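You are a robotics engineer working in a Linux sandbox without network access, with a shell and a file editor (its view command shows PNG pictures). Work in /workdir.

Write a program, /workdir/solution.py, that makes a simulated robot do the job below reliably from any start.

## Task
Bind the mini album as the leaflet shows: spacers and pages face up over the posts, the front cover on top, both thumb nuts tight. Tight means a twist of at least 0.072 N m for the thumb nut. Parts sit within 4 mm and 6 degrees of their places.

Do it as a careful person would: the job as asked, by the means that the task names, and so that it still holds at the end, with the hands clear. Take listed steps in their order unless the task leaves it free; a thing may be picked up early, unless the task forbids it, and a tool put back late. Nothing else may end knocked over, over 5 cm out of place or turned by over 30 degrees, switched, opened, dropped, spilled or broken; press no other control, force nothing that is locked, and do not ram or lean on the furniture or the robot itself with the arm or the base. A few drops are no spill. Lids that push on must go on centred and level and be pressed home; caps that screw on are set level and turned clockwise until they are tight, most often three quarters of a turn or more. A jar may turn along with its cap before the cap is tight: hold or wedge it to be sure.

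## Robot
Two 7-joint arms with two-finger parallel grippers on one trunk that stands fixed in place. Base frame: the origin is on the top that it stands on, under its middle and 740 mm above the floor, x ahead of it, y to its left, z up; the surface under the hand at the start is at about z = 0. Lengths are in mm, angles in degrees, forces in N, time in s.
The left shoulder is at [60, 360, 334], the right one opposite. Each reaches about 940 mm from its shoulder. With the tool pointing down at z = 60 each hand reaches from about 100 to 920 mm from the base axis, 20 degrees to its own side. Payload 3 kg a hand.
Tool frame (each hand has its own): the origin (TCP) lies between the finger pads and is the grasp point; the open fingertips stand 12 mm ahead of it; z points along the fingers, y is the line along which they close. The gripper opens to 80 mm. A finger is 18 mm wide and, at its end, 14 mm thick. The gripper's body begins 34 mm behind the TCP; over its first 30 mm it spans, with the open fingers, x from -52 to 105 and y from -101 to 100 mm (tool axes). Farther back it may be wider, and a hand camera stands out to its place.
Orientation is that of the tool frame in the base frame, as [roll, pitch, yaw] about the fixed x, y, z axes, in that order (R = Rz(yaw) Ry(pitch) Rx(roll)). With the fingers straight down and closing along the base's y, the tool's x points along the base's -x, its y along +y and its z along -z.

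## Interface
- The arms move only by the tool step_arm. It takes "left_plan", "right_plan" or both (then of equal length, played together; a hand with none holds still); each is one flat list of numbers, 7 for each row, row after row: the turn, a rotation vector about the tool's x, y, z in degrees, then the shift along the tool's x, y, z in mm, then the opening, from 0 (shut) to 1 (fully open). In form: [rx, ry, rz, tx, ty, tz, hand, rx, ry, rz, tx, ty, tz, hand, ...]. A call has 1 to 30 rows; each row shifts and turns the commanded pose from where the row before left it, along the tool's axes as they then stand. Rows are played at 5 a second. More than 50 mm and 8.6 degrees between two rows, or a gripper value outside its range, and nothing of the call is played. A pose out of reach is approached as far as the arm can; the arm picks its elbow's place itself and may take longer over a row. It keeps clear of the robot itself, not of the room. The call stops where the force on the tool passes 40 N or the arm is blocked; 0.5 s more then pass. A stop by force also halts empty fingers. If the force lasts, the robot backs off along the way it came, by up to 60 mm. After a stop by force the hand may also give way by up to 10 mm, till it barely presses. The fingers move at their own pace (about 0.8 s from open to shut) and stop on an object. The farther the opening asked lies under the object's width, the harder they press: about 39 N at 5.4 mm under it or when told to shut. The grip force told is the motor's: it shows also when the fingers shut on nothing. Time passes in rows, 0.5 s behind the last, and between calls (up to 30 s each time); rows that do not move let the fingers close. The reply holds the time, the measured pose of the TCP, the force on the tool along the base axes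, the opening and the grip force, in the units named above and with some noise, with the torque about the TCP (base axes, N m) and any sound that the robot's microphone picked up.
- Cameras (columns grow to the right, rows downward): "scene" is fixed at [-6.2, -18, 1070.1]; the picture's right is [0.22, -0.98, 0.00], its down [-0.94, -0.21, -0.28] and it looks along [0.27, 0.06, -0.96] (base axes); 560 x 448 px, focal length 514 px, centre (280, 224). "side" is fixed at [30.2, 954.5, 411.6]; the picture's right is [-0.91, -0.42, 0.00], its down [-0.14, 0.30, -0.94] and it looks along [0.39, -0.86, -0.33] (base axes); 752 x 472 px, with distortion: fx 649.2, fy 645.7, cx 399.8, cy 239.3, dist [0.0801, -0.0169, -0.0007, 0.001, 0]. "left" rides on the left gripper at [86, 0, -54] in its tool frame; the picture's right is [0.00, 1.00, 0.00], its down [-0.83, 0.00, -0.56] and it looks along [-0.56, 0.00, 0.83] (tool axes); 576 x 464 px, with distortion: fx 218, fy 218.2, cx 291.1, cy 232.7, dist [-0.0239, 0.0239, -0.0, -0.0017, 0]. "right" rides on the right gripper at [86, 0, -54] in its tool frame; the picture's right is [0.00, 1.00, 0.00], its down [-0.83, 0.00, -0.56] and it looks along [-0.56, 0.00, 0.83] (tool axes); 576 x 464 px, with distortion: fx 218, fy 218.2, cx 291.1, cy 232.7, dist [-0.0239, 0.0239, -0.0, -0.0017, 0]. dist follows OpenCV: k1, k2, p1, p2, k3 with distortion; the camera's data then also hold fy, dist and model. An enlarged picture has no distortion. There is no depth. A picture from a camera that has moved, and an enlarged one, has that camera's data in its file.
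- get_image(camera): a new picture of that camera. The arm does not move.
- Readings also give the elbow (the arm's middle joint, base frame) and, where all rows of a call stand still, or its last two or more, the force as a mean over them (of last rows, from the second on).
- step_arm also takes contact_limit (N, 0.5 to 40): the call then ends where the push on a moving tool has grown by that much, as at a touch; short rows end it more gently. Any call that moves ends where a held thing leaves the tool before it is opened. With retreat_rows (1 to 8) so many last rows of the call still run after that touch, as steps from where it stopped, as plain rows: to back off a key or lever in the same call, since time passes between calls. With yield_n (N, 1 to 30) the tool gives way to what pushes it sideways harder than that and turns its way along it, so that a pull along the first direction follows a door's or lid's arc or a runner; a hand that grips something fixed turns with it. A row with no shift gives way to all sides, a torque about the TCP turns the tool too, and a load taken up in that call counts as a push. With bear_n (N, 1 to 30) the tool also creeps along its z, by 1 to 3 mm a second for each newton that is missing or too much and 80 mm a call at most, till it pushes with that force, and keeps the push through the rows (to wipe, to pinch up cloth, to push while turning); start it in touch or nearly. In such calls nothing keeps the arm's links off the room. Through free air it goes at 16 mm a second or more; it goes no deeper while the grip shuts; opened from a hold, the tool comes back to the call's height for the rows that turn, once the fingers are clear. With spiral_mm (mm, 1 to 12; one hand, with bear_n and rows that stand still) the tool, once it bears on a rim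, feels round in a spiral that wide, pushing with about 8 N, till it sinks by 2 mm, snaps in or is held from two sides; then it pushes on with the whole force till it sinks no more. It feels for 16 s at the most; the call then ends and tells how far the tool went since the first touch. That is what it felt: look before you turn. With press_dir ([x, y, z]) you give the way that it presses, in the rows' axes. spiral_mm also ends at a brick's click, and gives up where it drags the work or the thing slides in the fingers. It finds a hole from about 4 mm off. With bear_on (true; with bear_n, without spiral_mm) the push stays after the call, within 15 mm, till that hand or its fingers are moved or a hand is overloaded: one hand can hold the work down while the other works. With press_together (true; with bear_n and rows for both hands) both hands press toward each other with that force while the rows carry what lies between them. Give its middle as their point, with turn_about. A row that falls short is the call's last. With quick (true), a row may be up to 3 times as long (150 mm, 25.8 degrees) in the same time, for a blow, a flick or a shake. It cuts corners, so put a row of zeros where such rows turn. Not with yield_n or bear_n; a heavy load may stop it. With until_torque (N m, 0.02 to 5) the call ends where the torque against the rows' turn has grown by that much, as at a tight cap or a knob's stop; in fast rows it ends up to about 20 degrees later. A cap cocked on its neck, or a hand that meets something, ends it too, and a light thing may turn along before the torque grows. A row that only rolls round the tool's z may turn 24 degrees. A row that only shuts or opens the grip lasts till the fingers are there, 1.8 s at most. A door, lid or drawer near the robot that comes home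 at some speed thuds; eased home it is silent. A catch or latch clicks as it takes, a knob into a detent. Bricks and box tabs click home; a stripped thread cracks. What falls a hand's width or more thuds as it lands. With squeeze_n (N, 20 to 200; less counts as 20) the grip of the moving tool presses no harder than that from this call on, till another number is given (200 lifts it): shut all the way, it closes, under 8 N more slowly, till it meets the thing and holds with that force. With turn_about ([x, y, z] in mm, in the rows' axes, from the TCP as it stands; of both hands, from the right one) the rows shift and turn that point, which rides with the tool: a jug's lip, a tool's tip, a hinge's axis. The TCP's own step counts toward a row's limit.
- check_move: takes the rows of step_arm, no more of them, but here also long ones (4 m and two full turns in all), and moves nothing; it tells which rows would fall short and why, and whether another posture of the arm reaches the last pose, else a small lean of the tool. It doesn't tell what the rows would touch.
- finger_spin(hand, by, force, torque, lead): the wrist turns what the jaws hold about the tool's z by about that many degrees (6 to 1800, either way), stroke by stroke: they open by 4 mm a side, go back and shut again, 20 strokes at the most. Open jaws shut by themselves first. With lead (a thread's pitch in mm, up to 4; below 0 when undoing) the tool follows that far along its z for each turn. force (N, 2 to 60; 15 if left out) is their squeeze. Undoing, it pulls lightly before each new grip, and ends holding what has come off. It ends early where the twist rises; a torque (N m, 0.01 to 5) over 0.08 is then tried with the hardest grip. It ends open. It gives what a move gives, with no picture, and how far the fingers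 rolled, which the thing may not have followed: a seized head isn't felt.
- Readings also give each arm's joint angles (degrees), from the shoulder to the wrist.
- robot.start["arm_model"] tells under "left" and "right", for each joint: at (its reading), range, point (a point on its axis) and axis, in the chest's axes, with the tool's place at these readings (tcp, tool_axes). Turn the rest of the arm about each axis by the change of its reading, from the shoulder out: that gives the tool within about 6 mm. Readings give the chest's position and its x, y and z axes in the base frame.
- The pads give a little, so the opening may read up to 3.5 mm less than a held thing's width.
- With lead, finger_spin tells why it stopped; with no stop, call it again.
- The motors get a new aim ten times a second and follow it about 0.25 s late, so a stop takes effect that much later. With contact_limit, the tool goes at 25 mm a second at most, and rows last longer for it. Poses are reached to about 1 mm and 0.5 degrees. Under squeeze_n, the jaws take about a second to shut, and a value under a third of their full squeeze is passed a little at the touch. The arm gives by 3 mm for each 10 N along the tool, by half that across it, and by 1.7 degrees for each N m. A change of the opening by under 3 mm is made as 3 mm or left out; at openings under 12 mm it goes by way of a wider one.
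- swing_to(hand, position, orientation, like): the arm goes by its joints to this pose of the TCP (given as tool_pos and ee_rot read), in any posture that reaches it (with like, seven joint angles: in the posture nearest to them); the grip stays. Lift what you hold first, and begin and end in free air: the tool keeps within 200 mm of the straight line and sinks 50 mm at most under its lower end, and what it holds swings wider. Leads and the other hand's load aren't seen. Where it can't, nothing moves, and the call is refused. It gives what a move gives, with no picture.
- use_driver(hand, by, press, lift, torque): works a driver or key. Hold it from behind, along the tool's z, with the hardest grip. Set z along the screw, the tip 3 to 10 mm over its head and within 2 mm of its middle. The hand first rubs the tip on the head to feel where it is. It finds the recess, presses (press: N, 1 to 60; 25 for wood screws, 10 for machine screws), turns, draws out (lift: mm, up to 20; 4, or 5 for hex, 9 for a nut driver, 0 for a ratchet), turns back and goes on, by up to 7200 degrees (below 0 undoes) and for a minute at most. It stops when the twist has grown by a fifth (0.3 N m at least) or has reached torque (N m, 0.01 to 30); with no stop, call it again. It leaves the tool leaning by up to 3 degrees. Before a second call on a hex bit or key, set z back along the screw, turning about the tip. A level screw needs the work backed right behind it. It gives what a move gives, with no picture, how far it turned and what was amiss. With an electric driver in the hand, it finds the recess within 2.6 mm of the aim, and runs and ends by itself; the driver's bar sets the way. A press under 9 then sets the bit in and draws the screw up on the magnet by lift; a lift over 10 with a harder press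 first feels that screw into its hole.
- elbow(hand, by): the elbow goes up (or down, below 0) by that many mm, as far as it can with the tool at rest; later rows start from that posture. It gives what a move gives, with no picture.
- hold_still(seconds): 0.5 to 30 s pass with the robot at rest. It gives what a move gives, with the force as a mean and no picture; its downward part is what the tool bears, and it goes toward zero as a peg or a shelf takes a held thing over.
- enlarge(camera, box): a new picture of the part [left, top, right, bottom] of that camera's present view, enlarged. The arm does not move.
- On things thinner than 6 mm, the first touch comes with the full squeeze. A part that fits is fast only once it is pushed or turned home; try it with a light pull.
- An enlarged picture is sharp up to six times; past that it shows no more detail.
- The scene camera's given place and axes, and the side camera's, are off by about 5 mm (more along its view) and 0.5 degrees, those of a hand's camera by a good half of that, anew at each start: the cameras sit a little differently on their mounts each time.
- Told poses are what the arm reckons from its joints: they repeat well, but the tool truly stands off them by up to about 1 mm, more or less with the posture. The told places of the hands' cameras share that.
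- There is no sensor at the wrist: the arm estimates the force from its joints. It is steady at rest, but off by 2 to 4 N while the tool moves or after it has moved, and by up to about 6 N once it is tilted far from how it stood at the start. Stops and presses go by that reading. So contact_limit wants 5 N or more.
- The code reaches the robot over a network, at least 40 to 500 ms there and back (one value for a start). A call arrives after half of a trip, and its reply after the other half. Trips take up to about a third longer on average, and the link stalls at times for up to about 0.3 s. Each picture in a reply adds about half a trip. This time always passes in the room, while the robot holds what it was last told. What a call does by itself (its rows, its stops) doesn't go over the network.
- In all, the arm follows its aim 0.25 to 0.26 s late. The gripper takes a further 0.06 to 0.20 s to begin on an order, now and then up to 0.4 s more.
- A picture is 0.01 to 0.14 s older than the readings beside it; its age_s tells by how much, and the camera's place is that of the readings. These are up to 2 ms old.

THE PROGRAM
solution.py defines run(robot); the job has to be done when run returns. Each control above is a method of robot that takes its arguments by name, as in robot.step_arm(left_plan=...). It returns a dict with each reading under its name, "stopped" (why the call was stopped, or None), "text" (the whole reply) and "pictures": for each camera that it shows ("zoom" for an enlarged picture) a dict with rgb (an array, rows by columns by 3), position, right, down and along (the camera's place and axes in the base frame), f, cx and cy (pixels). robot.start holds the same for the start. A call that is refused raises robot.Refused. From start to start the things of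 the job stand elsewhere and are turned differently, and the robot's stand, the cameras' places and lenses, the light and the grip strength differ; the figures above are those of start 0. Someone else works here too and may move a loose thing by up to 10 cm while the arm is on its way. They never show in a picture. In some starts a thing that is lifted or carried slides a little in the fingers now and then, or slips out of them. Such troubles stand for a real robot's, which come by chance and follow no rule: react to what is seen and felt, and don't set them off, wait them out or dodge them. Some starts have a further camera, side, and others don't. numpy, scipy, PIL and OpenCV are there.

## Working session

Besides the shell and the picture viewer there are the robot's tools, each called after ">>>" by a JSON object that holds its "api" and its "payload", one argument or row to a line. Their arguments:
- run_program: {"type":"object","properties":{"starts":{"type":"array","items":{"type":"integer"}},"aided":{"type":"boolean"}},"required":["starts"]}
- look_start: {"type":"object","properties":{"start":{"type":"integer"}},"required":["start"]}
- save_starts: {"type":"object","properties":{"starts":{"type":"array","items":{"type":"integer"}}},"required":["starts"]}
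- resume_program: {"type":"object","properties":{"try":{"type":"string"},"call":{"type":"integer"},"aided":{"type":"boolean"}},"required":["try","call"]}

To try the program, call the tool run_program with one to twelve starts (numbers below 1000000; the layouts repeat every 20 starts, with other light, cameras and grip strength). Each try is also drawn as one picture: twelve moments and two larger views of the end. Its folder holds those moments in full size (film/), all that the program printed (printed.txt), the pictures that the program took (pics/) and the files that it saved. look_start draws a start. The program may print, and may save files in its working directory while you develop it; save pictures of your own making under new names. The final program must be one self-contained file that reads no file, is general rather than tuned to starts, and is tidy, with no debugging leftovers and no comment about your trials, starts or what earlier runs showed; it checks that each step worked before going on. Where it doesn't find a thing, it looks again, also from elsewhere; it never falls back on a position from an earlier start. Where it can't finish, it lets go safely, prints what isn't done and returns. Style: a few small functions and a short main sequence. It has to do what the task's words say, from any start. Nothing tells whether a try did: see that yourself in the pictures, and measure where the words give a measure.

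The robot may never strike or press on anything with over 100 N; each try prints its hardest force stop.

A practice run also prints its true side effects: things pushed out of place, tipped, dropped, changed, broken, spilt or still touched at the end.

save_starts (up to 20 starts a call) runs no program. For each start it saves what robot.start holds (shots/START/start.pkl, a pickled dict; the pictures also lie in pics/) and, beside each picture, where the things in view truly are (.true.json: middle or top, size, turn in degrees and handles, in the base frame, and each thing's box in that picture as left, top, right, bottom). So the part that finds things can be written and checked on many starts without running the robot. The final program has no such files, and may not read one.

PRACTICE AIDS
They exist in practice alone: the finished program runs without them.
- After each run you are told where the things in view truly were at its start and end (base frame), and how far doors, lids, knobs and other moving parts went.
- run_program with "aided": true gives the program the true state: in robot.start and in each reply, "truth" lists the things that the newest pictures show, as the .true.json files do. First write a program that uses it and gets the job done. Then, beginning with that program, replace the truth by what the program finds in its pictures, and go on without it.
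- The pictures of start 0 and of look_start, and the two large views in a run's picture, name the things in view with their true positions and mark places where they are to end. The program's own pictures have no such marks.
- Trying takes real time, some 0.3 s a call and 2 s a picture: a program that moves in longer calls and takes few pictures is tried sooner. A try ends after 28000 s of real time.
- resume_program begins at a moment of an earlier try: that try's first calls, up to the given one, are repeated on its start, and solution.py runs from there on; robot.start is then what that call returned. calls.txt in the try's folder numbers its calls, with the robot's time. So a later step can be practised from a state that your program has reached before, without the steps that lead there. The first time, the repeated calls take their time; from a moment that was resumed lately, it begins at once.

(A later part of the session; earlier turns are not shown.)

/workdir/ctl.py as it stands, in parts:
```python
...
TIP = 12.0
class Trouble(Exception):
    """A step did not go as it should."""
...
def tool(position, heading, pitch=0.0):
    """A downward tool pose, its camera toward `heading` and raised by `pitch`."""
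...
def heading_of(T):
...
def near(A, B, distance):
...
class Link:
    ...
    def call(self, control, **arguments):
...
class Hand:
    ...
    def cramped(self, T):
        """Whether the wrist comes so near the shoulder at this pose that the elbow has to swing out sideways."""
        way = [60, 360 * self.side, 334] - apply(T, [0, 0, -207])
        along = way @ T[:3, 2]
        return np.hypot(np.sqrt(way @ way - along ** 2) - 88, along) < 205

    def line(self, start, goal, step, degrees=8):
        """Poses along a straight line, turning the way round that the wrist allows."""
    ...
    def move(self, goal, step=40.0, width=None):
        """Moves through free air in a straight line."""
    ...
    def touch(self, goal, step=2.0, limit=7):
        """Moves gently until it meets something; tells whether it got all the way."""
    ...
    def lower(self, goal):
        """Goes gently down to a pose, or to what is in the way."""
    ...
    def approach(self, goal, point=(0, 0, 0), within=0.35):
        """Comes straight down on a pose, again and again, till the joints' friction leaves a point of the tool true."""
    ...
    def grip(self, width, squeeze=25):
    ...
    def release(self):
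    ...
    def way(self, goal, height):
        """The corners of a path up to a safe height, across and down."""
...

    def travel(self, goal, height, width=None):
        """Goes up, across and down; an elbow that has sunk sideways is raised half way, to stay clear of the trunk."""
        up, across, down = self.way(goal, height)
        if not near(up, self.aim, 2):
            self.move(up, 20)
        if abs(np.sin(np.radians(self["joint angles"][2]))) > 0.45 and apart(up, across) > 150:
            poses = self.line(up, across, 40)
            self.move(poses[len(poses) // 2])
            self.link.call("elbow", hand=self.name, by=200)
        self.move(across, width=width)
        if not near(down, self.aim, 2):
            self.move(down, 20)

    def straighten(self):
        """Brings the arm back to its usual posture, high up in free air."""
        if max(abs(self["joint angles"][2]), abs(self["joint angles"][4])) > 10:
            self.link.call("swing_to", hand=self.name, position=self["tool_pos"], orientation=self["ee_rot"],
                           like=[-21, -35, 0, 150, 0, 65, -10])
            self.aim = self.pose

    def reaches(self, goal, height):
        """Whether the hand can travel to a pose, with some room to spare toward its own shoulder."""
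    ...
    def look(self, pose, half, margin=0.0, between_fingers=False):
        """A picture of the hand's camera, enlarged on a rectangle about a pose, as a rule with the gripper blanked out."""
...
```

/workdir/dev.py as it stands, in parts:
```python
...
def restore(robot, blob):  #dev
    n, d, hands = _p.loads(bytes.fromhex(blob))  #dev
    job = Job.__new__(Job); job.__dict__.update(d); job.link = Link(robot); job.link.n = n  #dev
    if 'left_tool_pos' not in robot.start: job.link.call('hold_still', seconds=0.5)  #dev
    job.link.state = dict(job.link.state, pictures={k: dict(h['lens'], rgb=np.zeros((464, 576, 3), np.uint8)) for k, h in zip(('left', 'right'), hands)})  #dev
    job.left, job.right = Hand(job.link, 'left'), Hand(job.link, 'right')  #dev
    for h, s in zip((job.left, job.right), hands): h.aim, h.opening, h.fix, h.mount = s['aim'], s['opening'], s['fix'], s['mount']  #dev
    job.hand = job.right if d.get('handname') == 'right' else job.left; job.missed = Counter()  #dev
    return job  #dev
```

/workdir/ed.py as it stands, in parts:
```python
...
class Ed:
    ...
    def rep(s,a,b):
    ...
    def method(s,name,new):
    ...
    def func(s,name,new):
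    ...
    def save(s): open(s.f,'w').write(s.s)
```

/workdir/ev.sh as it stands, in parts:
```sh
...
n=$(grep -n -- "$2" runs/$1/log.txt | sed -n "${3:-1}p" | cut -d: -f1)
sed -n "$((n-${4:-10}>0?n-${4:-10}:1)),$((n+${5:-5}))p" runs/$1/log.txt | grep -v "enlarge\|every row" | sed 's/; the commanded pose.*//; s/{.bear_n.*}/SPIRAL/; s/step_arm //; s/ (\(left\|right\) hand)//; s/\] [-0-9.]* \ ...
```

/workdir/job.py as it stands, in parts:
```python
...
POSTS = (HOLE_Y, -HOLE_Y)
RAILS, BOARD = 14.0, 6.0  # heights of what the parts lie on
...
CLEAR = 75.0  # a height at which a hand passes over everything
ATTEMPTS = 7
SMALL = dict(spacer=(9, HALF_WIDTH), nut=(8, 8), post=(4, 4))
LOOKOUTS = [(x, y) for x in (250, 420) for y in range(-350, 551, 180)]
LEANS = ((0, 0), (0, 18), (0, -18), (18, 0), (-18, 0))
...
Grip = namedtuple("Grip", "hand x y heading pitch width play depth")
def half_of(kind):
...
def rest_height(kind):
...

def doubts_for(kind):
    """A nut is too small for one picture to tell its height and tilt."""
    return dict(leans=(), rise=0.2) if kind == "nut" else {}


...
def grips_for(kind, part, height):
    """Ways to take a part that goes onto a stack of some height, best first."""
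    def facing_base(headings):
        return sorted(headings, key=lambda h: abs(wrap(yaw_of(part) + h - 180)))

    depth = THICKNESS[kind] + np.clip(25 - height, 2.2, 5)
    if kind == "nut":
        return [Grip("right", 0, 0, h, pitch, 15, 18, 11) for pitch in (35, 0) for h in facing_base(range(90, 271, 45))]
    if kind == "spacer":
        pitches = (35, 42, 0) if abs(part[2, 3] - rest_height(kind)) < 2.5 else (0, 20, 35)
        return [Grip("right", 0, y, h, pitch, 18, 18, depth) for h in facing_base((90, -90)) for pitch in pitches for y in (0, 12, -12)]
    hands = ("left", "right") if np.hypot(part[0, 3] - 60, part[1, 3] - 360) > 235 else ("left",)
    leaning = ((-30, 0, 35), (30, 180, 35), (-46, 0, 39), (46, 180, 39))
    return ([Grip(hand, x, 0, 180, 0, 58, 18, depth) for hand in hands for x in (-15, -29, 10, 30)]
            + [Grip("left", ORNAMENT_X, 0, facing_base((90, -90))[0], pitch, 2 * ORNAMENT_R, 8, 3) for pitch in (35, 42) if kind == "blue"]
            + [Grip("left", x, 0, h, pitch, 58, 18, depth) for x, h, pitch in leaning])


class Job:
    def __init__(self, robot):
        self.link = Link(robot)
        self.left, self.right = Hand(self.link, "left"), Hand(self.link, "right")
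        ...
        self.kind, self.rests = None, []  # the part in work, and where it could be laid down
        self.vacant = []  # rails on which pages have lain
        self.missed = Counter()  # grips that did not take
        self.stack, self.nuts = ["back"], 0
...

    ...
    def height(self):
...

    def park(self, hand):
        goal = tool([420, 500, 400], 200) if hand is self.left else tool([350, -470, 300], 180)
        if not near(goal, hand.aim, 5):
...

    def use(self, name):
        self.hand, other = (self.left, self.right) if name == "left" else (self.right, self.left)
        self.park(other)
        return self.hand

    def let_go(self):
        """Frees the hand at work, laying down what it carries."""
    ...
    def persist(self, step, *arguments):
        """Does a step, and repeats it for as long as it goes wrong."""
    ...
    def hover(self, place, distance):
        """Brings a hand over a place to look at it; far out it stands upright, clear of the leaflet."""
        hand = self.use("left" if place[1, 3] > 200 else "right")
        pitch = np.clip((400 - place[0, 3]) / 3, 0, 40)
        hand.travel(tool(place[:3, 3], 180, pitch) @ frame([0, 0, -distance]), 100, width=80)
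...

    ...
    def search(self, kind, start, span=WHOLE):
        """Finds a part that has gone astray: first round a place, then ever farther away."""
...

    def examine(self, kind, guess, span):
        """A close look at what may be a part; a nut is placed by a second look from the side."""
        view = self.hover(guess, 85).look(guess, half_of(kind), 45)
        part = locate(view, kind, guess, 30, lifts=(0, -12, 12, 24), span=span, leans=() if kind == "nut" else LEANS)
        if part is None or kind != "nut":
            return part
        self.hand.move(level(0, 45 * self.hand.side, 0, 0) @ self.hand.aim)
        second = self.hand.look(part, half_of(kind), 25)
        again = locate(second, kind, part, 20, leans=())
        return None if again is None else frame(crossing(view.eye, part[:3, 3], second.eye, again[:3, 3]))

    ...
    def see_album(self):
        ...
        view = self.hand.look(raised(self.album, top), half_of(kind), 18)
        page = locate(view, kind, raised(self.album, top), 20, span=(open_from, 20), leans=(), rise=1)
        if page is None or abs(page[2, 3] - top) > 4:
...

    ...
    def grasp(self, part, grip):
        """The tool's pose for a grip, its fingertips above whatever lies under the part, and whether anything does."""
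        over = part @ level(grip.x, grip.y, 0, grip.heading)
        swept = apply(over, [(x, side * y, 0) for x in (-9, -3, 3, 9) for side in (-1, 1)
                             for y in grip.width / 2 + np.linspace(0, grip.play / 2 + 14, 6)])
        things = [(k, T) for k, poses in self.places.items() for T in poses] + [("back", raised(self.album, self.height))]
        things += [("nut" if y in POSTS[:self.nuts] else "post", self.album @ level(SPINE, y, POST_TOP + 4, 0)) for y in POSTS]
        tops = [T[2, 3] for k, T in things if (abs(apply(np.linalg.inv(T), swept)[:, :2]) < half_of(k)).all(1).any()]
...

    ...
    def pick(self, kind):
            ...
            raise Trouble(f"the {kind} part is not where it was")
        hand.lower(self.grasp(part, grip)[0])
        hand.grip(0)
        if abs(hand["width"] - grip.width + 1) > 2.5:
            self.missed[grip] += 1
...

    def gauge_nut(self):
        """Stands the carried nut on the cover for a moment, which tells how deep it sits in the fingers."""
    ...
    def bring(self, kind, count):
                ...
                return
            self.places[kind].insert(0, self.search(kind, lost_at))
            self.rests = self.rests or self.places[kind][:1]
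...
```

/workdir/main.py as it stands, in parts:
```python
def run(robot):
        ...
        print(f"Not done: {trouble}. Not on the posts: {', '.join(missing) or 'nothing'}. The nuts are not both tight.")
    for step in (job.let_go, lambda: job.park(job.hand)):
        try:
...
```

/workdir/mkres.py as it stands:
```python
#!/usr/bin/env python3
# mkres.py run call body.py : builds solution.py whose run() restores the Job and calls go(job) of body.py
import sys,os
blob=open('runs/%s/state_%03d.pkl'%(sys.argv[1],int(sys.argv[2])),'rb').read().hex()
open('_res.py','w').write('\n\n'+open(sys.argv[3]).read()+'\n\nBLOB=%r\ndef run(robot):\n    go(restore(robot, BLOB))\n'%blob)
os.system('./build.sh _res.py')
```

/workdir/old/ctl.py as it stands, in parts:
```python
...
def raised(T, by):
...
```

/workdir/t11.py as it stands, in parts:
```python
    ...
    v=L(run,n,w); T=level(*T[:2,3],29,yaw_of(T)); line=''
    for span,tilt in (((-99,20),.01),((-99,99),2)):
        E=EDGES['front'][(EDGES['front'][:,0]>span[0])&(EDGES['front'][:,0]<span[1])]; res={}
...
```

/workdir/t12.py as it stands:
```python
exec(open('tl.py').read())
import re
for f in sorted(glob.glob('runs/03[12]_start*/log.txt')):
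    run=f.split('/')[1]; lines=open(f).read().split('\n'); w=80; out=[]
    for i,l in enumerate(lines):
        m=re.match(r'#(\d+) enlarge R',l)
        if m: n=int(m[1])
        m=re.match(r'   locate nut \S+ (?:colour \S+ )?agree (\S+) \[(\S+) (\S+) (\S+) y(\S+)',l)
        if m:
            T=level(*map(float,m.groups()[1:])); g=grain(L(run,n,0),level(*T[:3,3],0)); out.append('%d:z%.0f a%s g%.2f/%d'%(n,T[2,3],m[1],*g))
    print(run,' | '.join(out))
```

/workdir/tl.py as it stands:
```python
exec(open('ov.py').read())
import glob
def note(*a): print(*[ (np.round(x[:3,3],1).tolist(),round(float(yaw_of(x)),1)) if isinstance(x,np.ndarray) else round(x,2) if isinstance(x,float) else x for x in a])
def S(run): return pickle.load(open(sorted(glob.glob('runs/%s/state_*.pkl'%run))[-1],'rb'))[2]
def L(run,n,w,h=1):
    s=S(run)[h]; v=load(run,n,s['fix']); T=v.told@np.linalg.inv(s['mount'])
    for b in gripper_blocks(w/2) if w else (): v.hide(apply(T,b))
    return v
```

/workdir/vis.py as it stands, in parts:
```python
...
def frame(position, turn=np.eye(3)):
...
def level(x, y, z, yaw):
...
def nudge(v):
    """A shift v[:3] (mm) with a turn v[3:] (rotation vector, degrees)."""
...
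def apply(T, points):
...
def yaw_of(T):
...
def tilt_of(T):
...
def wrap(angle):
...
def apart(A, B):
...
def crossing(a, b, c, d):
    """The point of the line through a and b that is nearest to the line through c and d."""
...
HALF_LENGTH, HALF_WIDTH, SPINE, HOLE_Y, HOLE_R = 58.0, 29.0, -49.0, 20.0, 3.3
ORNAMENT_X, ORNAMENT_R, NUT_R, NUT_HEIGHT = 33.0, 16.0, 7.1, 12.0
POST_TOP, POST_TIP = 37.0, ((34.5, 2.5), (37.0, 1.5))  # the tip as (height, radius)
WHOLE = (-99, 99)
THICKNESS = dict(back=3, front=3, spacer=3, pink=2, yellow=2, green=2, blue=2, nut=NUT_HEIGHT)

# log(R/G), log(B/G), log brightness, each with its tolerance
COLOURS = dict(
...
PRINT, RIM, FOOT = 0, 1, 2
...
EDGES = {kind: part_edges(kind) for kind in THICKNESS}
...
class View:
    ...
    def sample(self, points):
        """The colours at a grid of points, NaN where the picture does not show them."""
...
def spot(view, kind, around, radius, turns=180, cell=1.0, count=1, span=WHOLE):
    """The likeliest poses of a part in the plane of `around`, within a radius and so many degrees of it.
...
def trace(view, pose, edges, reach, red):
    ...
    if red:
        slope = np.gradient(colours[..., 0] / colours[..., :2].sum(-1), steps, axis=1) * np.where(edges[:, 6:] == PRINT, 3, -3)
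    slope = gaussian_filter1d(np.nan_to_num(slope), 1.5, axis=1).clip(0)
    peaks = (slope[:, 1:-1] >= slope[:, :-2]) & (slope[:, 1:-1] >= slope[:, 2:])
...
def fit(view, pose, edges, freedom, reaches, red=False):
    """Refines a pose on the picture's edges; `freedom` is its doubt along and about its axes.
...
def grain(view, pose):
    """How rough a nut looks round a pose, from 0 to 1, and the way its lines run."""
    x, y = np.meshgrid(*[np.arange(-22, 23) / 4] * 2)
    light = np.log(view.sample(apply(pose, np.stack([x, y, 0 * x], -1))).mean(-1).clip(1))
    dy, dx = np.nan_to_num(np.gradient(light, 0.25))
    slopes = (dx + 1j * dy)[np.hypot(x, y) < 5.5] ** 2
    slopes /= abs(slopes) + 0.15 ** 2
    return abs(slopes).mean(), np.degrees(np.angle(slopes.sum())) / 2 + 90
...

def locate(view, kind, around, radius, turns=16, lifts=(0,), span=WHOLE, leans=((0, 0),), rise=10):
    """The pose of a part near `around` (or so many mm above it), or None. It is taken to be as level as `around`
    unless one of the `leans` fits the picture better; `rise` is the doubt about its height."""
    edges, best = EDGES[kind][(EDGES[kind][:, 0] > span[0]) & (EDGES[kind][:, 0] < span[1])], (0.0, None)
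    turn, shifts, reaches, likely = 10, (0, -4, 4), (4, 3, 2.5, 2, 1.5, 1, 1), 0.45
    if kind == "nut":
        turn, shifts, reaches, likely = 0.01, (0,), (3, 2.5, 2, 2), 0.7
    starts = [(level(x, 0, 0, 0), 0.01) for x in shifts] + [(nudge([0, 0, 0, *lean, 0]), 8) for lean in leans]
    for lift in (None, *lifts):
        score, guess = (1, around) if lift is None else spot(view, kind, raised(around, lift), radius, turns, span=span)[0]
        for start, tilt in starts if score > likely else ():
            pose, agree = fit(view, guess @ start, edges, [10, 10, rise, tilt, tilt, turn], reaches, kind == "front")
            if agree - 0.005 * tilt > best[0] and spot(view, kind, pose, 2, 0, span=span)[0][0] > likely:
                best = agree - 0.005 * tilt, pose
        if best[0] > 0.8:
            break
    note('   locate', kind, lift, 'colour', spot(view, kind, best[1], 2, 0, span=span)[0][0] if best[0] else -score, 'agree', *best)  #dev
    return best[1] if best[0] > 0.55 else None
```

View /workdir/v/m.png

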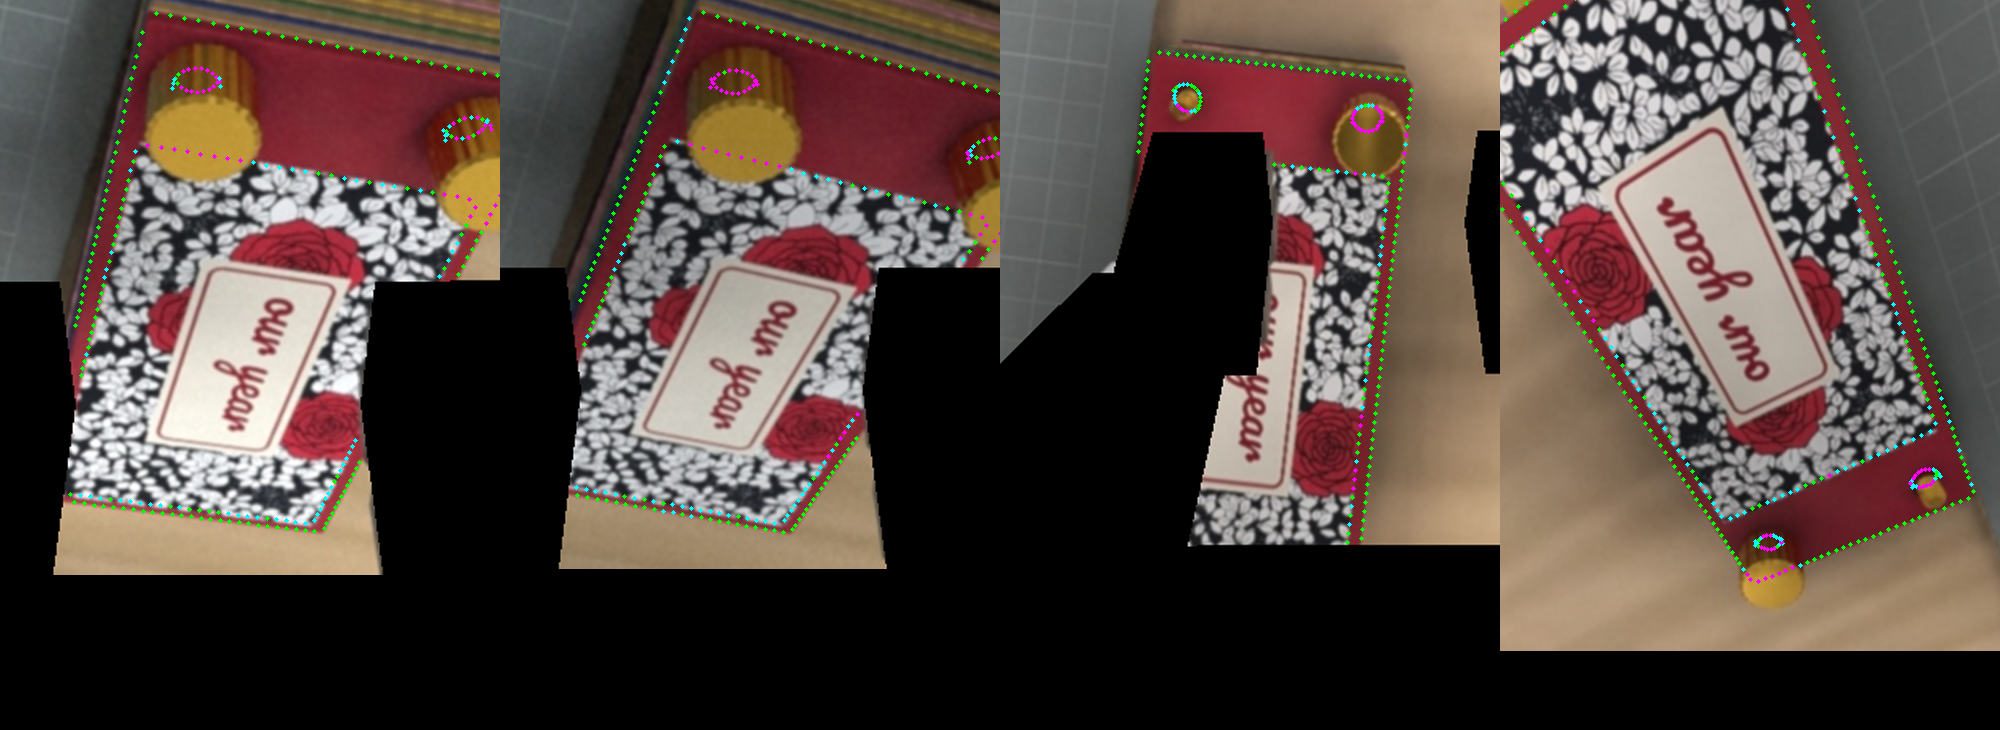

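```bash
cd /workdir && cat > e2.py <<'E'
from ed import Ed
v=Ed('vis.py')
v.rep('''        slope = np.gradient(colours[..., 0] / colours[..., :2].sum(-1), steps, axis=1) * np.where(edges[:, 6:] == PRINT, 3, -3)
''','''        redness = (colours[..., 0] - colours[..., 1]) / 80
        slope = np.gradient(redness, steps, axis=1) * np.where(edges[:, 6:] == PRINT, 1, -1)
''')
v.rep('''    x, y = np.meshgrid(*[np.arange(-22, 23) / 4] * 2)
    light = np.log(view.sample(apply(pose, np.stack([x, y, 0 * x], -1))).mean(-1).clip(1))
    dy, dx = np.nan_to_num(np.gradient(light, 0.25))
    slopes = (dx + 1j * dy)[np.hypot(x, y) < 5.5] ** 2
''','''    x, y = np.meshgrid(*[np.arange(-12, 13) / 2.5] * 2)
    light = np.log(view.sample(apply(pose, np.stack([x, y, 0 * x], -1))).mean(-1).clip(1))
    dy, dx = np.nan_to_num(np.gradient(light, 0.4))
    slopes = (dx + 1j * dy)[np.hypot(x, y) < 4.7] ** 2
''')
E
python3 e2.py; sed -i 's/((-99,99),2))/((-99,99),.01))/' t11.py; python3 t11.py; python3 t12.py | grep 032 | sed 's/ a0.[0-9]* / /g'
```

```text
36
start15 321 0.77  | 3.0:0.76/0.63 -9.4:0.44/0.47 | 3.1:0.77/0.60 -5.7:0.48/0.56
start15 330 0.94  | -0.1:0.79/0.92 -6.4:0.57/0.67 | 0.0:0.84/0.93 2.8:0.58/0.90
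start15 336 1.00  | 0.0:0.79/0.78 -4.6:0.62/0.68 | -0.1:0.80/0.68 -4.6:0.66/0.62
start15 360 0.88  | 2.7:0.87/0.65 -0.4:0.65/0.63 | 2.8:0.86/0.61 -0.4:0.70/0.62
start15 362 0  | -0.2:0.66/0.86 4.8:0.53/0.80 | 0.1:0.71/0.88 3.0:0.54/0.88
start15 369 0  | -0.0:0.65/0.86 5.9:0.53/0.76 | 0.3:0.75/0.88 -4.3:0.51/0.74
start15 375 0  | -0.0:0.68/0.75 -4.4:0.62/0.67 | -0.5:0.71/0.79 -4.4:0.54/0.72
start15 380 0  | -0.0:0.74/0.71 -4.5:0.64/0.62 | -0.1:0.77/0.64 -4.5:0.67/0.58
start3 306 0.89  | -0.1:0.90/0.95 -3.6:0.59/0.83 | 0.3:0.92/0.95 -0.9:0.71/0.95
start3 330 0.96  | -0.0:0.96/0.95 10.5:0.55/0.53 | 0.0:0.95/0.96 7.6:0.53/0.66
start3 396 0.95  | -0.0:0.96/0.86 9.8:0.51/0.43 | 0.1:0.93/0.76 -8.5:0.47/0.51
start3 459 0.95  | 0.0:0.96/0.82 -10.9:0.52/0.49 | 0.1:0.94/0.73 6.9:0.46/0.56
start3 480 0.98  | -0.0:0.86/0.93 -4.6:0.68/0.78 | -0.3:0.78/0.93 -4.7:0.62/0.82
start8 357 0.97  | -0.2:0.74/0.94 12.8:0.59/0.50 | 0.0:0.80/0.94 12.1:0.56/0.52
start8 363 0.91  | 0.1:0.75/0.91 -5.5:0.56/0.73 | 0.2:0.82/0.92 8.1:0.56/0.60
start8 381 0.83  | -0.0:0.83/0.82 -6.8:0.47/0.63 | 0.0:0.83/0.73 6.4:0.47/0.60
start8 394 0.80  | -0.0:0.81/0.64 -3.6:0.62/0.61 | -0.0:0.84/0.59 -3.7:0.68/0.60
start8 396 0  | 0.0:0.68/0.87 5.0:0.52/0.80 | 0.5:0.71/0.89 7.7:0.50/0.63
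start8 403 0  | -4.9:0.65/0.87 8.3:0.58/0.48 | -4.5:0.74/0.89 -0.9:0.54/0.86
start8 412 0  | -0.0:0.65/0.87 5.2:0.53/0.79 | 0.6:0.73/0.89 7.7:0.49/0.63
start8 417 0  | 3.1:0.67/0.76 -1.6:0.56/0.67 | 2.7:0.71/0.79 -1.7:0.49/0.72
start8 422 0  | 5.9:0.67/0.76 1.1:0.62/0.66 | 5.8:0.74/0.80 1.1:0.53/0.71
start8 427 0  | 0.2:0.61/0.75 -4.8:0.59/0.67 | -0.2:0.69/0.77 -4.6:0.50/0.70
start8 432 0  | 0.0:0.70/0.72 -4.6:0.67/0.64 | -0.0:0.75/0.65 -4.6:0.68/0.59
032_start0 
032_start15 304:z18 g0.06/98 | 315:z63 g0.21/9 | 321:z44 g0.27/176 | 323:z42 g0.08/18 | 330:z43 g0.06/17 | 336:z43 g0.01/177 | 343:z18 g0.07/96 | 354:z63 g0.07/178 | 360:z44 g0.04/138 | 362:z43 g0.14/58 | 369:z42 g0.03/172 | 375:z42 g0.01/91 | 380:z43 g0.01/132
032_start2 
032_start3 319:z18 g0.07/108 | 334:z13 g0.43/177 | 336:z13 g0.51/178 | 340:z16 g0.62/178 | 352:z64 g0.66/178 | 372:z18 g0.72/176 | 380:z21 g0.01/4 | 382:z22 g0.01/33 | 384:z12 g0.39/175 | 386:z8 g0.40/176 | 390:z18 g0.72/175 | 401:z63 g0.69/178 | 422:z18 g0.73/173 | 433:z64 g0.69/4 | 453:z18 g0.72/173 | 464:z64 g0.75/10 | 491:z18 g0.73/169 | 502:z64 g0.71/0
032_start8 336:z18 g0.10/86 | 349:z64 g0.19/152 | 355:z45 g0.10/33 | 357:z43 g0.04/50 | 363:z43 g0.04/120 | 368:z43 g0.03/41 | 375:z18 g0.11/133 | 386:z64 g0.21/130 | 394:z45 g0.17/136 | 396:z43 g0.03/137 | 403:z43 g0.41/44 | 412:z42 g0.02/108 | 417:z43 g0.03/40 | 422:z43 g0.02/65 | 427:z43 g0.03/43 | 432:z43 g0.03/5
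032_start9 
```

```bash
cd /workdir && cat > e3.py <<'E'
from ed import Ed
c=Ed('ctl.py')
c.rep('- 88, along) < 205','- 88, along) < 236')
c.method('travel','''
    def travel(self, goal, height, width=None):
        """Goes up, across and down; an elbow that has sunk sideways is put right half way, to stay clear of the trunk."""
        up, across, down = self.way(goal, height)
        if not near(up, self.aim, 2):
            self.move(up, 20)
        if abs(self["joint angles"][2]) > 27 and apart(up, across) > 150:
            poses = self.line(up, across, 40)
            self.move(poses[len(poses) // 3])
            self.link.call("elbow", hand=self.name, by=200)
            if abs(self["joint angles"][2]) > 45 and not self.reaches(goal, height):
                self.park()
        self.move(across, width=width)
        if not near(down, self.aim, 2):
            self.move(down, 20)
''')
c.method('straighten','''
    def park(self):
        """Goes to rest high over its own side, where it can take up its usual posture again."""
        rest = tool([420, 500, 400], 200) if self.name == "left" else tool([430, -470, 300], 180)
        if near(rest, self.aim, 5):
            return
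        self.move(self.way(rest, 100)[0], 20)
        self.move(rest)
        if max(abs(self["joint angles"][2]), abs(self["joint angles"][4])) > 10:
            self.link.call("swing_to", hand=self.name, position=self["tool_pos"], orientation=self["ee_rot"],
                           like=[-21, -35, 0, 150, 0, 65, -10])
            self.aim = self.pose
''')
j=Ed('job.py')
i=j.s.index('    def park(self, hand):'); k=j.s.index('    def use(self, name):')
j.s=j.s[:i]+j.s[k:]; j.save()
j.rep('self.park(other)','other.park()')
m=Ed('main.py')
m.rep('(job.let_go, lambda: job.park(job.hand))','(job.let_go, job.hand.park)')
E
python3 e3.py
cat > b10.py <<'E'
def go(job):
    h=job.right
    h.aim=h.pose; h.opening=0
    h.held=None
    goal=tool([391,135,91],180,35)
    try:
        h.travel(goal,65)
        note('ARRIVED')
    except Trouble as t: note('TROUBLE',t)
    h.travel(tool([300,-150,45],180,35),65); h.release(); h.move(raised(h.aim,60))
    h.park()
    h.grip(20)
    for p in (45,55,65):
        h.travel(tool([250,20,75],180,p),100)
        note('pitch',p,h.touch(tool([250,20,5],180,p)), h.pose)
        if p==55: job.link.call('enlarge',camera='scene',box=[200,150,400,310])
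        h.move(raised(h.aim,60))
E
python3 mkres.py 032_start9 242 b10.py; grep -n "^25[3-7]\|^ *25[3-7]" runs/032_start9/calls.txt | cut -c1-120
```

```text
253:253 562.2 s step_arm
254:254 563.2 s step_arm
255:255 565.2 s step_arm
256:256 567.9 s step_arm
257:257 569.1 s elbow
```

>>> {"api": "resume_program", "payload": {
  "try": "032_start9",
  "call": 255
}}

```text
start 9: the program ran to its end; ended at 630 s after 32 calls; force stops 0; side effects: none; picture: runs/033_start9/film.png
truly, at the start (base frame, mm): album back cover middle [388.0, 68.0, 18.0], turned 44.0 degrees; spacer strip middle [230.0, -82.0, 16.0], turned -93.0 degrees; pink album page middle [311.0, 297.0, 17.0], turned -91.0 degrees; spacer strip middle [227.0, -132.0, 16.0], turned -93.0 degrees; yellow album page middle [326.0, -152.0, 17.0], turned -93.0 degrees; spacer strip middle [224.0, -182.0, 16.0], turned -93.0 degrees; green album page middle [412.0, 371.0, 17.0], turned -91.0 degrees; spacer strip middle [221.0, -232.0, 16.0], turned -93.0 degrees; blue album page middle [212.0, 344.0, 17.0], turned -91.0 degrees; spacer strip middle [218.0, -282.0, 16.0], turned -93.0 degrees; album front cover middle [425.0, -173.0, 16.0], turned -93.0 degrees; thumb nut middle [319.0, -277.0, 12.0], turned 87.0 degrees; thumb nut middle [379.0, -281.0, 12.0], turned 87.0 degrees; mini album leaflet middle [643.0, 27.0, 133.0], turned -88.0 degrees; mini album parts board middle [323.0, -198.0, 7.0], turned -93.0 degrees
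truly, at the end (base frame, mm): album back cover middle [339.0, 86.0, 18.0], turned -89.0 degrees; spacer strip middle [338.0, 135.0, 4.0], turned -89.0 degrees; pink album page middle [340.0, 82.0, 8.0], turned -89.0 degrees; spacer strip middle [338.0, 135.0, 9.0], turned -89.0 degrees; yellow album page middle [340.0, 82.0, 13.0], turned -89.0 degrees; spacer strip middle [339.0, 135.0, 14.0], turned -89.0 degrees; green album page middle [339.0, 82.0, 24.0], turned -88.0 degrees; spacer strip middle [338.0, 135.0, 27.0], turned -88.0 degrees; blue album page middle [338.0, 82.0, 30.0], turned -90.0 degrees; spacer strip middle [299.0, -150.0, 8.0], turned -90.0 degrees; album front cover middle [425.0, -173.0, 16.0], turned -93.0 degrees; thumb nut middle [319.0, -277.0, 12.0], turned 87.0 degrees; thumb nut middle [379.0, -281.0, 12.0], turned 87.0 degrees; mini album parts board middle [323.0, -198.0, 7.0], turned -93.0 degrees; mini album parts board middle [312.0, 346.0, 7.0], turned -91.0 degrees; mini album leaflet middle [643.0, 27.0, 133.0], turned -88.0 degrees
```

```bash
cd /workdir && sed 's/; the commanded pose.*//; s/step_arm //; s/{.contact_limit.: 7}/T/; s/{.squeeze_n.: 25}/G/; s/\] \[[^]]*\] [-0-9. ]*\[/] [/' runs/033_start9/log.txt | cut -c1-200; ls runs/033_start9/film runs/033_start9/*.jpg
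```

```text
#243 R  [290.3, -109.0, 76.5] [151, -27, -118, 149, -4, 46, 42]
#244 elbow R {'by': 200} [291.1, -108.4, 77.3] [161, -20, -126, 149, 7, 47, 33] right hand out of reach, approached as far as the arm can: row 1
#245 check_move R  right hand would fall short: row 4, 5, 6 (row 4: joint 1, 2 at its end (1 is at the shoulder); short by 39.0 mm and 1.0 degrees; another posture of the arm reaches the last pose)
#246 R  [291.2, -108.5, 99.8] [154, -17, -119, 149, 9, 50, 32]
#247 R  [430.5, -471.1, 299.2] [123, 33, -141, 149, 24, 60, -36]
TROUBLE swing_to was refused: it found no way there; nothing moved
#248 R  [383.0, -354.5, 213.5] [131, 34, -128, 157, 29, 62, -22]
#249 elbow R {'by': 200} [383.1, -354.5, 213.7] [151, 25, -148, 158, 15, 58, -11] right hand out of reach, approached as far as the arm can: row 1
#250 check_move R  every row is in reach
#251 R  [300.7, -149.9, 65.0] [149, -26, -122, 150, -7, 47, 36]
#252 R  [300.5, -149.7, 45.0] [150, -31, -125, 149, -13, 45, 40]
#253 R G [300.5, -149.7, 45.0] [150, -31, -125, 149, -13, 45, 40]
#254 R  [300.0, -150.1, 104.9] [135, -22, -107, 151, -3, 53, 35]
#255 R  [300.1, -150.1, 104.9] [135, -22, -107, 151, -3, 53, 35]
#256 R  [429.7, -470.8, 298.6] [47, -50, -58, 147, -43, 72, 18]
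#257 swing_to R  [429.6, -470.8, 298.7] [-21, -26, 4, 150, 2, 56, -19]
#258 R G [429.6, -470.8, 298.7] [-21, -26, 4, 150, 2, 56, -19]
#259 R  [251.9, 19.2, 98.2] [13, 26, 38, 132, 21, 59, 35]
#260 R  [251.7, 19.8, 72.8] [14, 30, 36, 132, 20, 56, 35]
#261 R T [253.0, 20.0, 24.9] [17, 37, 33, 130, 17, 51, 35] stopped in row 27 (right hand): the force on the tool changed by as much as was asked
pitch 45 False [253.0 20.0 24.9 y180.0 t135.3]
#262 R  [252.2, 20.1, 84.7] [14, 28, 37, 132, 21, 57, 35]
#263 R  [252.7, 20.0, 99.9] [13, 26, 37, 132, 22, 59, 35]
#264 R  [249.3, 19.9, 100.4] [11, 31, 37, 128, 23, 67, 34]
#265 R  [248.9, 19.8, 74.9] [12, 35, 36, 127, 22, 65, 33]
#266 R T [250.2, 19.8, 34.7] [15, 41, 33, 125, 20, 61, 32] stopped in row 23 (right hand): the force on the tool changed by as much as was asked
pitch 55 False [250.2 19.8 34.7 y179.8 t125.3]
#267 enlarge R 
#268 R  [249.9, 19.5, 94.4] [12, 32, 36, 128, 23, 67, 33]
#269 R  [249.5, 19.6, 99.9] [11, 31, 37, 128, 24, 67, 33]
#270 R  [249.5, 19.8, 99.6] [11, 38, 36, 122, 24, 76, 33]
#271 R  [249.6, 20.3, 74.7] [12, 41, 34, 121, 23, 74, 32]
#272 R T [250.6, 20.6, 44.8] [13, 45, 32, 119, 21, 72, 32] stopped in row 18 (right hand): the force on the tool changed by as much as was asked
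pitch 65 False [250.6 20.6 44.8 y179.9 t115.0]
#273 R  [250.0, 20.0, 104.5] [11, 37, 36, 122, 24, 77, 33]
runs/033_start9/c267.jpg

runs/033_start9/film:
00_0s.png
01_44s.png
02_97s.png
03_119s.png
04_153s.png
05_187s.png
06_236s.png
07_300s.png
08_373s.png
09_439s.png
10_552s.png
11_630s.png
```

View /workdir/runs/033_start9/film.png

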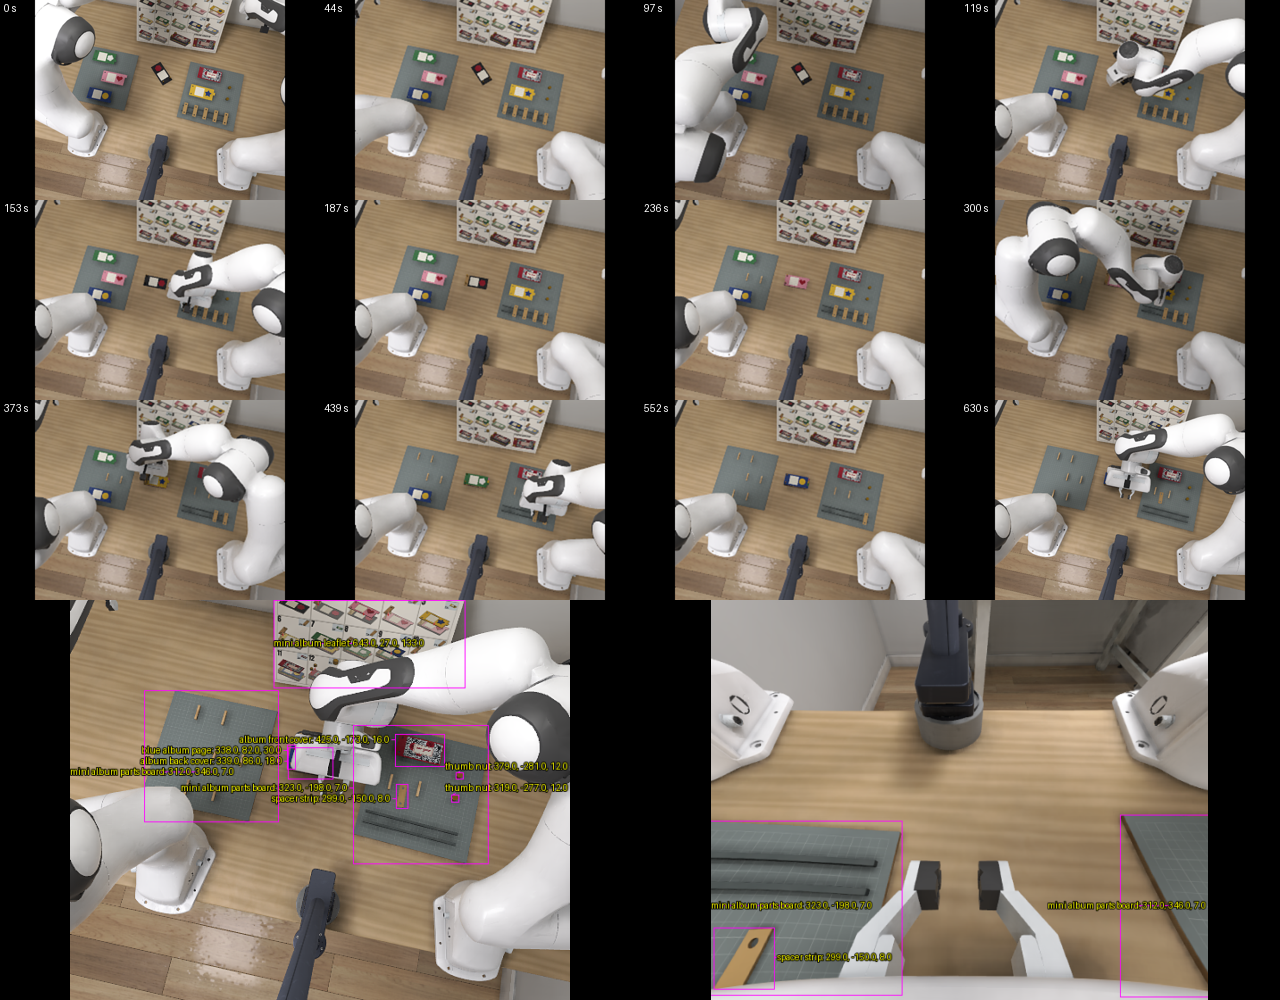

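```bash
cd /workdir && cat > e4.py <<'E'
from ed import Ed
c=Ed('ctl.py')
c.rep('tool([420, 500, 400], 200) if self.name == "left" else tool([430, -470, 300], 180)','tool([530, 500, 350], 200) if self.name == "left" else tool([520, -470, 300], 180)')
c.rep('like=[-21, -35, 0, 150, 0, 65, -10]','like=[-21, -5, 0, 130, 0, 50, -10]')
v=Ed('vis.py')
v.rep('WHOLE = (-99, 99)\n','''WHOLE = (-99, 99)
LIFTS = (0, -12, 12, 24)  # how far over its usual height a stray part may lie
SMOOTH = 0.33  # the most that the cap of a nut shows of grain
''')
v.func('locate','''
def locate(view, kind, around, radius, turns=16, lifts=(0,), span=WHOLE, leans=((0, 0),), rise=10):
    """The pose of a part near `around` (or so many mm above it), or None. It is taken to be as level as `around`
    unless one of the `leans` fits the picture better; `rise` is the doubt about its height."""
    edges, best = EDGES[kind][(EDGES[kind][:, 0] > span[0]) & (EDGES[kind][:, 0] < span[1])], (0.0, None)
    turn, reaches, likely = (0.01, (3, 2.5, 2, 2), 0.65) if kind == "nut" else (10, (4, 3, 2.5, 2, 1.5, 1, 1), 0.45)
    starts = [(level(x, y, 0, 0), 0.01) for x, y in ((0, 0), (-4, 0), (4, 0), (0, -4), (0, 4))]
    starts += [(nudge([0, 0, 0, *lean, 0]), 8) for lean in leans]

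    def looks_right(pose):
        return spot(view, kind, pose, 2, 0, span=span)[0][0] > likely and (kind != "nut" or grain(view, pose)[0] < SMOOTH)

    for lift in (None, *lifts):
        score, guess = (1, around) if lift is None else spot(view, kind, raised(around, lift), radius, turns, span=span)[0]
        for start, tilt in starts if score > likely else ():
            pose, agree = fit(view, guess @ start, edges, [10, 10, rise, tilt, tilt, turn], reaches, kind == "front")
            if agree - 0.005 * tilt > best[0] and looks_right(pose):
                best = agree - 0.005 * tilt, pose
        if best[0] > 0.8:
            break
    note('   locate', kind, lift, 'colour', spot(view, kind, best[1], 2, 0, span=span)[0][0] if best[0] else -score, 'agree', *best, *(['grain', grain(view, best[1])[0]] if kind == 'nut' and best[0] else []))  #dev
    return best[1] if best[0] > 0.55 else None


def place_nut(first, second, around):
    """A nut's pose from two views, or None. The frame of one that has fallen over has its z along the nut's lines."""
    def sight(view, near, radius):
        top = locate(view, "nut", near, radius, lifts=LIFTS, leans=())
        score, middle = spot(view, "nut", near, radius)[0]
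        note('   blob', score, middle, *grain(view, middle))  #dev
        return top if top is not None else middle if score > 0.8 else None

    nut = sight(first, around, 30)
    again = None if nut is None else sight(second, nut, 20)
    if again is None:
        return None
    rough, lines = grain(first, nut)
    place = crossing(first.eye, nut[:3, 3], second.eye, again[:3, 3])
    return frame(place) if rough < SMOOTH else level(*place, lines) @ nudge([0, 0, 0, 0, 90, 0])
''')
v.rep('''apply(pose, np.stack([x, y, 0 * x], -1))).mean(-1)''','''pose[:3, 3] + np.stack([x, y, 0 * x], -1)).mean(-1)''')
v.rep('"""How rough a nut looks round a pose, from 0 to 1, and the way its lines run."""','"""How rough a nut looks round a place, from 0 to 1, and the heading of its lines."""')
j=Ed('job.py')
j.rep('SMALL = dict(spacer=(9, HALF_WIDTH), nut=(8, 8), post=(4, 4))','SMALL = dict(spacer=(9, HALF_WIDTH), nut=(8, 8), post=(4, 4), rail=(3, 25))')
j.rep('''def doubts_for(''','''def rails_under(kind, part):
    """Where the rails are on which a part lies at first."""
    rails = [level(0, y, 0, 90) for y in (-13, 13)] if kind == "spacer" else [level(x, 0, 0, 0) for x in (-33, 39)]
    return [level(*part[:2, 3], RAILS, yaw_of(part)) @ T for T in rails if kind != "nut"]


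def doubts_for(''')
j.rep('''    return ([Grip(hand, x, 0, 180, 0, 58, 18, depth) for hand in hands for x in (-15, -29, 10, 30)]
            + [Grip("left", ORNAMENT_X, 0, facing_base((90, -90))[0], pitch, 2 * ORNAMENT_R, 8, 3) for pitch in (35, 42) if kind == "blue"]
''','''    side = np.sign(facing_base((90, -90))[0])
    by_disc = [Grip("left", ORNAMENT_X, side * (33 - pitch) / 6, side * 90, pitch, 2 * ORNAMENT_R, 8, 3) for pitch in (35, 42)]
    return ([Grip(hand, x, 0, 180, 0, 58, 18, depth) for hand in hands for x in (-15, -29, 10, 30)] + by_disc * (kind == "blue")
''')
j.rep('''        self.vacant = []  # rails on which pages have lain
''','''        self.vacant, self.rails = [], []  # where pages have lain, and all rails that have been laid bare
''')
j.rep('pitch = np.clip((400 - place[0, 3]) / 3, 0, 40)','pitch = np.clip((440 - place[0, 3]) / 2.5, 0, 34)')
j.method('examine','''
    def examine(self, kind, guess, span):
        """A close look at what may be a part; a nut needs a second look from the side."""
        view = self.hover(guess, 85).look(guess, half_of(kind), 45)
        if kind != "nut":
            return locate(view, kind, guess, 30, lifts=LIFTS, span=span, leans=LEANS)
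        self.hand.move(level(0, 60 * self.hand.side, 0, 0) @ self.hand.aim)
        return place_nut(view, self.hand.look(guess, half_of(kind), 45), guess)
''')
j.rep('span=(open_from, 20), leans=(), rise=1)','span=(open_from, 99 if kind == "front" else 20), leans=(), rise=1)')
j.rep('for x in (-9, -3, 3, 9) for side','for x in (-8, -3, 3, 8) for side')
j.rep('''+ [("back", raised(self.album, self.height))]
''','''+ [("rail", T) for T in self.rails]
        things += [("back", raised(self.album, self.height))]
''')
j.rep('''        hand.lower(self.grasp(part, grip)[0])
        hand.grip(0)
''','''        goal = self.grasp(part, grip)[0]
        if grip.play < 10:
            hand.approach(raised(goal, 8))
        hand.lower(goal)
        if abs(part[2, 3] - rest_height(kind)) < 2.5 and not self.missed:
            self.rails += rails_under(kind, part)
        hand.grip(0)
''')
j.rep('''    def gauge_nut(self):''','''    def tip_over(self, nut):
        """Takes a fallen nut across its axis and lets it topple onto the cover, a quarter turn on from how it lay."""
        hand, lines = self.use("right"), heading_of(nut @ nudge([0, 0, 0, 0, 90, 0])) + 180
        grips = [tool([*nut[:2, 3], TIP - 2], h) for h in sorted((lines, lines + 180), key=lambda h: abs(wrap(h - 135)))]
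        grip = next((T for T in grips if hand.reaches(T, CLEAR)), grips[0])
        hand.travel(raised(grip, max(0, nut[2, 3]) + 25), CLEAR, width=33)
        hand.touch(grip)
        hand.move(raised(hand.aim, 2))
        hand.grip(0)
        if not 10 < hand["width"] < 18:
            raise Trouble("the fingers missed the fallen nut")
        down = tool(apply(self.album, [32, -8, self.height + 10]), 135, 60)
        hand.travel(raised(down, 25), CLEAR + 15)
        hand.touch(down)
        hand.release()
        hand.move(raised(hand.aim, 45), 10)

    def recover(self, kind, lost_at):
        """Finds a lost part; a nut is turned over till it stands the right way up."""
        for _ in range(ATTEMPTS):
            part = self.search(kind, lost_at)
            note('  found', part)  #dev
            if kind != "nut" or tilt_of(part) < 45:
                return part
            self.tip_over(part)
            lost_at = self.hand.aim
        raise Trouble("the nut does not stay upright")

    def gauge_nut(self):''')
j.rep('self.places[kind].insert(0, self.search(kind, lost_at))','self.places[kind].insert(0, self.recover(kind, lost_at))')
j.rep('lines = self.use("right"), heading_of(nut @ nudge([0, 0, 0, 0, 90, 0])) + 180','lines = self.use("right"), heading_of(nut)')
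j.rep('ATTEMPTS = 7','ATTEMPTS = 9')
d=Ed('dev.py')
d.rep("job = Job.__new__(Job); job.__dict__.update(d);","job = Job.__new__(Job); job.rails = []; job.__dict__.update(d);")
E
python3 e4.py
python3 - <<'E'
exec(open('/workdir/tl.py').read())
T=level(0,0,0,40)@nudge([0,0,0,0,90,0]); print(heading_of(T), T[:3,2])
place_nut(L('032_start3',334,0),L('032_start3',336,0),level(383.8,-275.3,18,0))
print(place_nut(L('032_start3',334,0),L('032_start3',336,0),level(383.8,-275.3,18,0)).round(2))
print(place_nut(L('032_start3',380,0),L('032_start3',382,0),level(442.5,-326,18,0)).round(2))
E
cat > b10.py <<'E'
def go(job):
    job.kind='nut'; job.rests=job.places['nut'][:1]; job.missed=Counter()
    job.right.aim=job.right.pose; job.right.opening=0; job.hand=job.right
    job.album=job.bench
    job.places['nut'].pop(0)
    job.let_go()
    job.persist(job.bring,'nut',2); job.nuts+=1
    job.persist(job.tighten, POSTS[0])
E
python3 mkres.py 032_start3 304 b10.py
```

```text
-140.0 [7.66044443e-01 6.42787610e-01 2.22044605e-16]
   locate nut 24 colour -0.91 agree 0.0 None
   blob 0.94 ([383.8, -277.3, 18.0], 0.0) 0.39936984 177.56602
   locate nut 24 colour -0.92 agree 0.0 None
   blob 0.95 ([383.8, -278.3, 18.0], 0.0) 0.55376875 177.90576
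   locate nut 24 colour -0.91 agree 0.0 None
   blob 0.94 ([383.8, -277.3, 18.0], 0.0) 0.39936984 177.56602
   locate nut 24 colour -0.92 agree 0.0 None
   blob 0.95 ([383.8, -278.3, 18.0], 0.0) 0.55376875 177.90576
[[-0.0000e+00 -4.0000e-02 -1.0000e+00  3.8545e+02]
 [ 0.0000e+00 -1.0000e+00  4.0000e-02 -2.7735e+02]
 [-1.0000e+00  0.0000e+00  0.0000e+00  1.4770e+01]
 [ 0.0000e+00  0.0000e+00  0.0000e+00  1.0000e+00]]
   locate nut None colour 0.96 agree 0.97 ([441.9, -326.3, 20.4], -0.0) grain 0.012054463
   blob 0.97 ([442.5, -326.0, 18.0], 0.0) 0.012726224 170.60162
   locate nut None colour 0.94 agree 0.96 ([441.4, -327.3, 21.4], -0.0) grain 0.013054896
   blob 0.94 ([440.9, -327.3, 20.4], -0.0) 0.012809815 57.086517
[[   1.      0.      0.    443.07]
 [   0.      1.      0.   -326.35]
 [   0.      0.      1.     18.57]
 [   0.      0.      0.      1.  ]]
```

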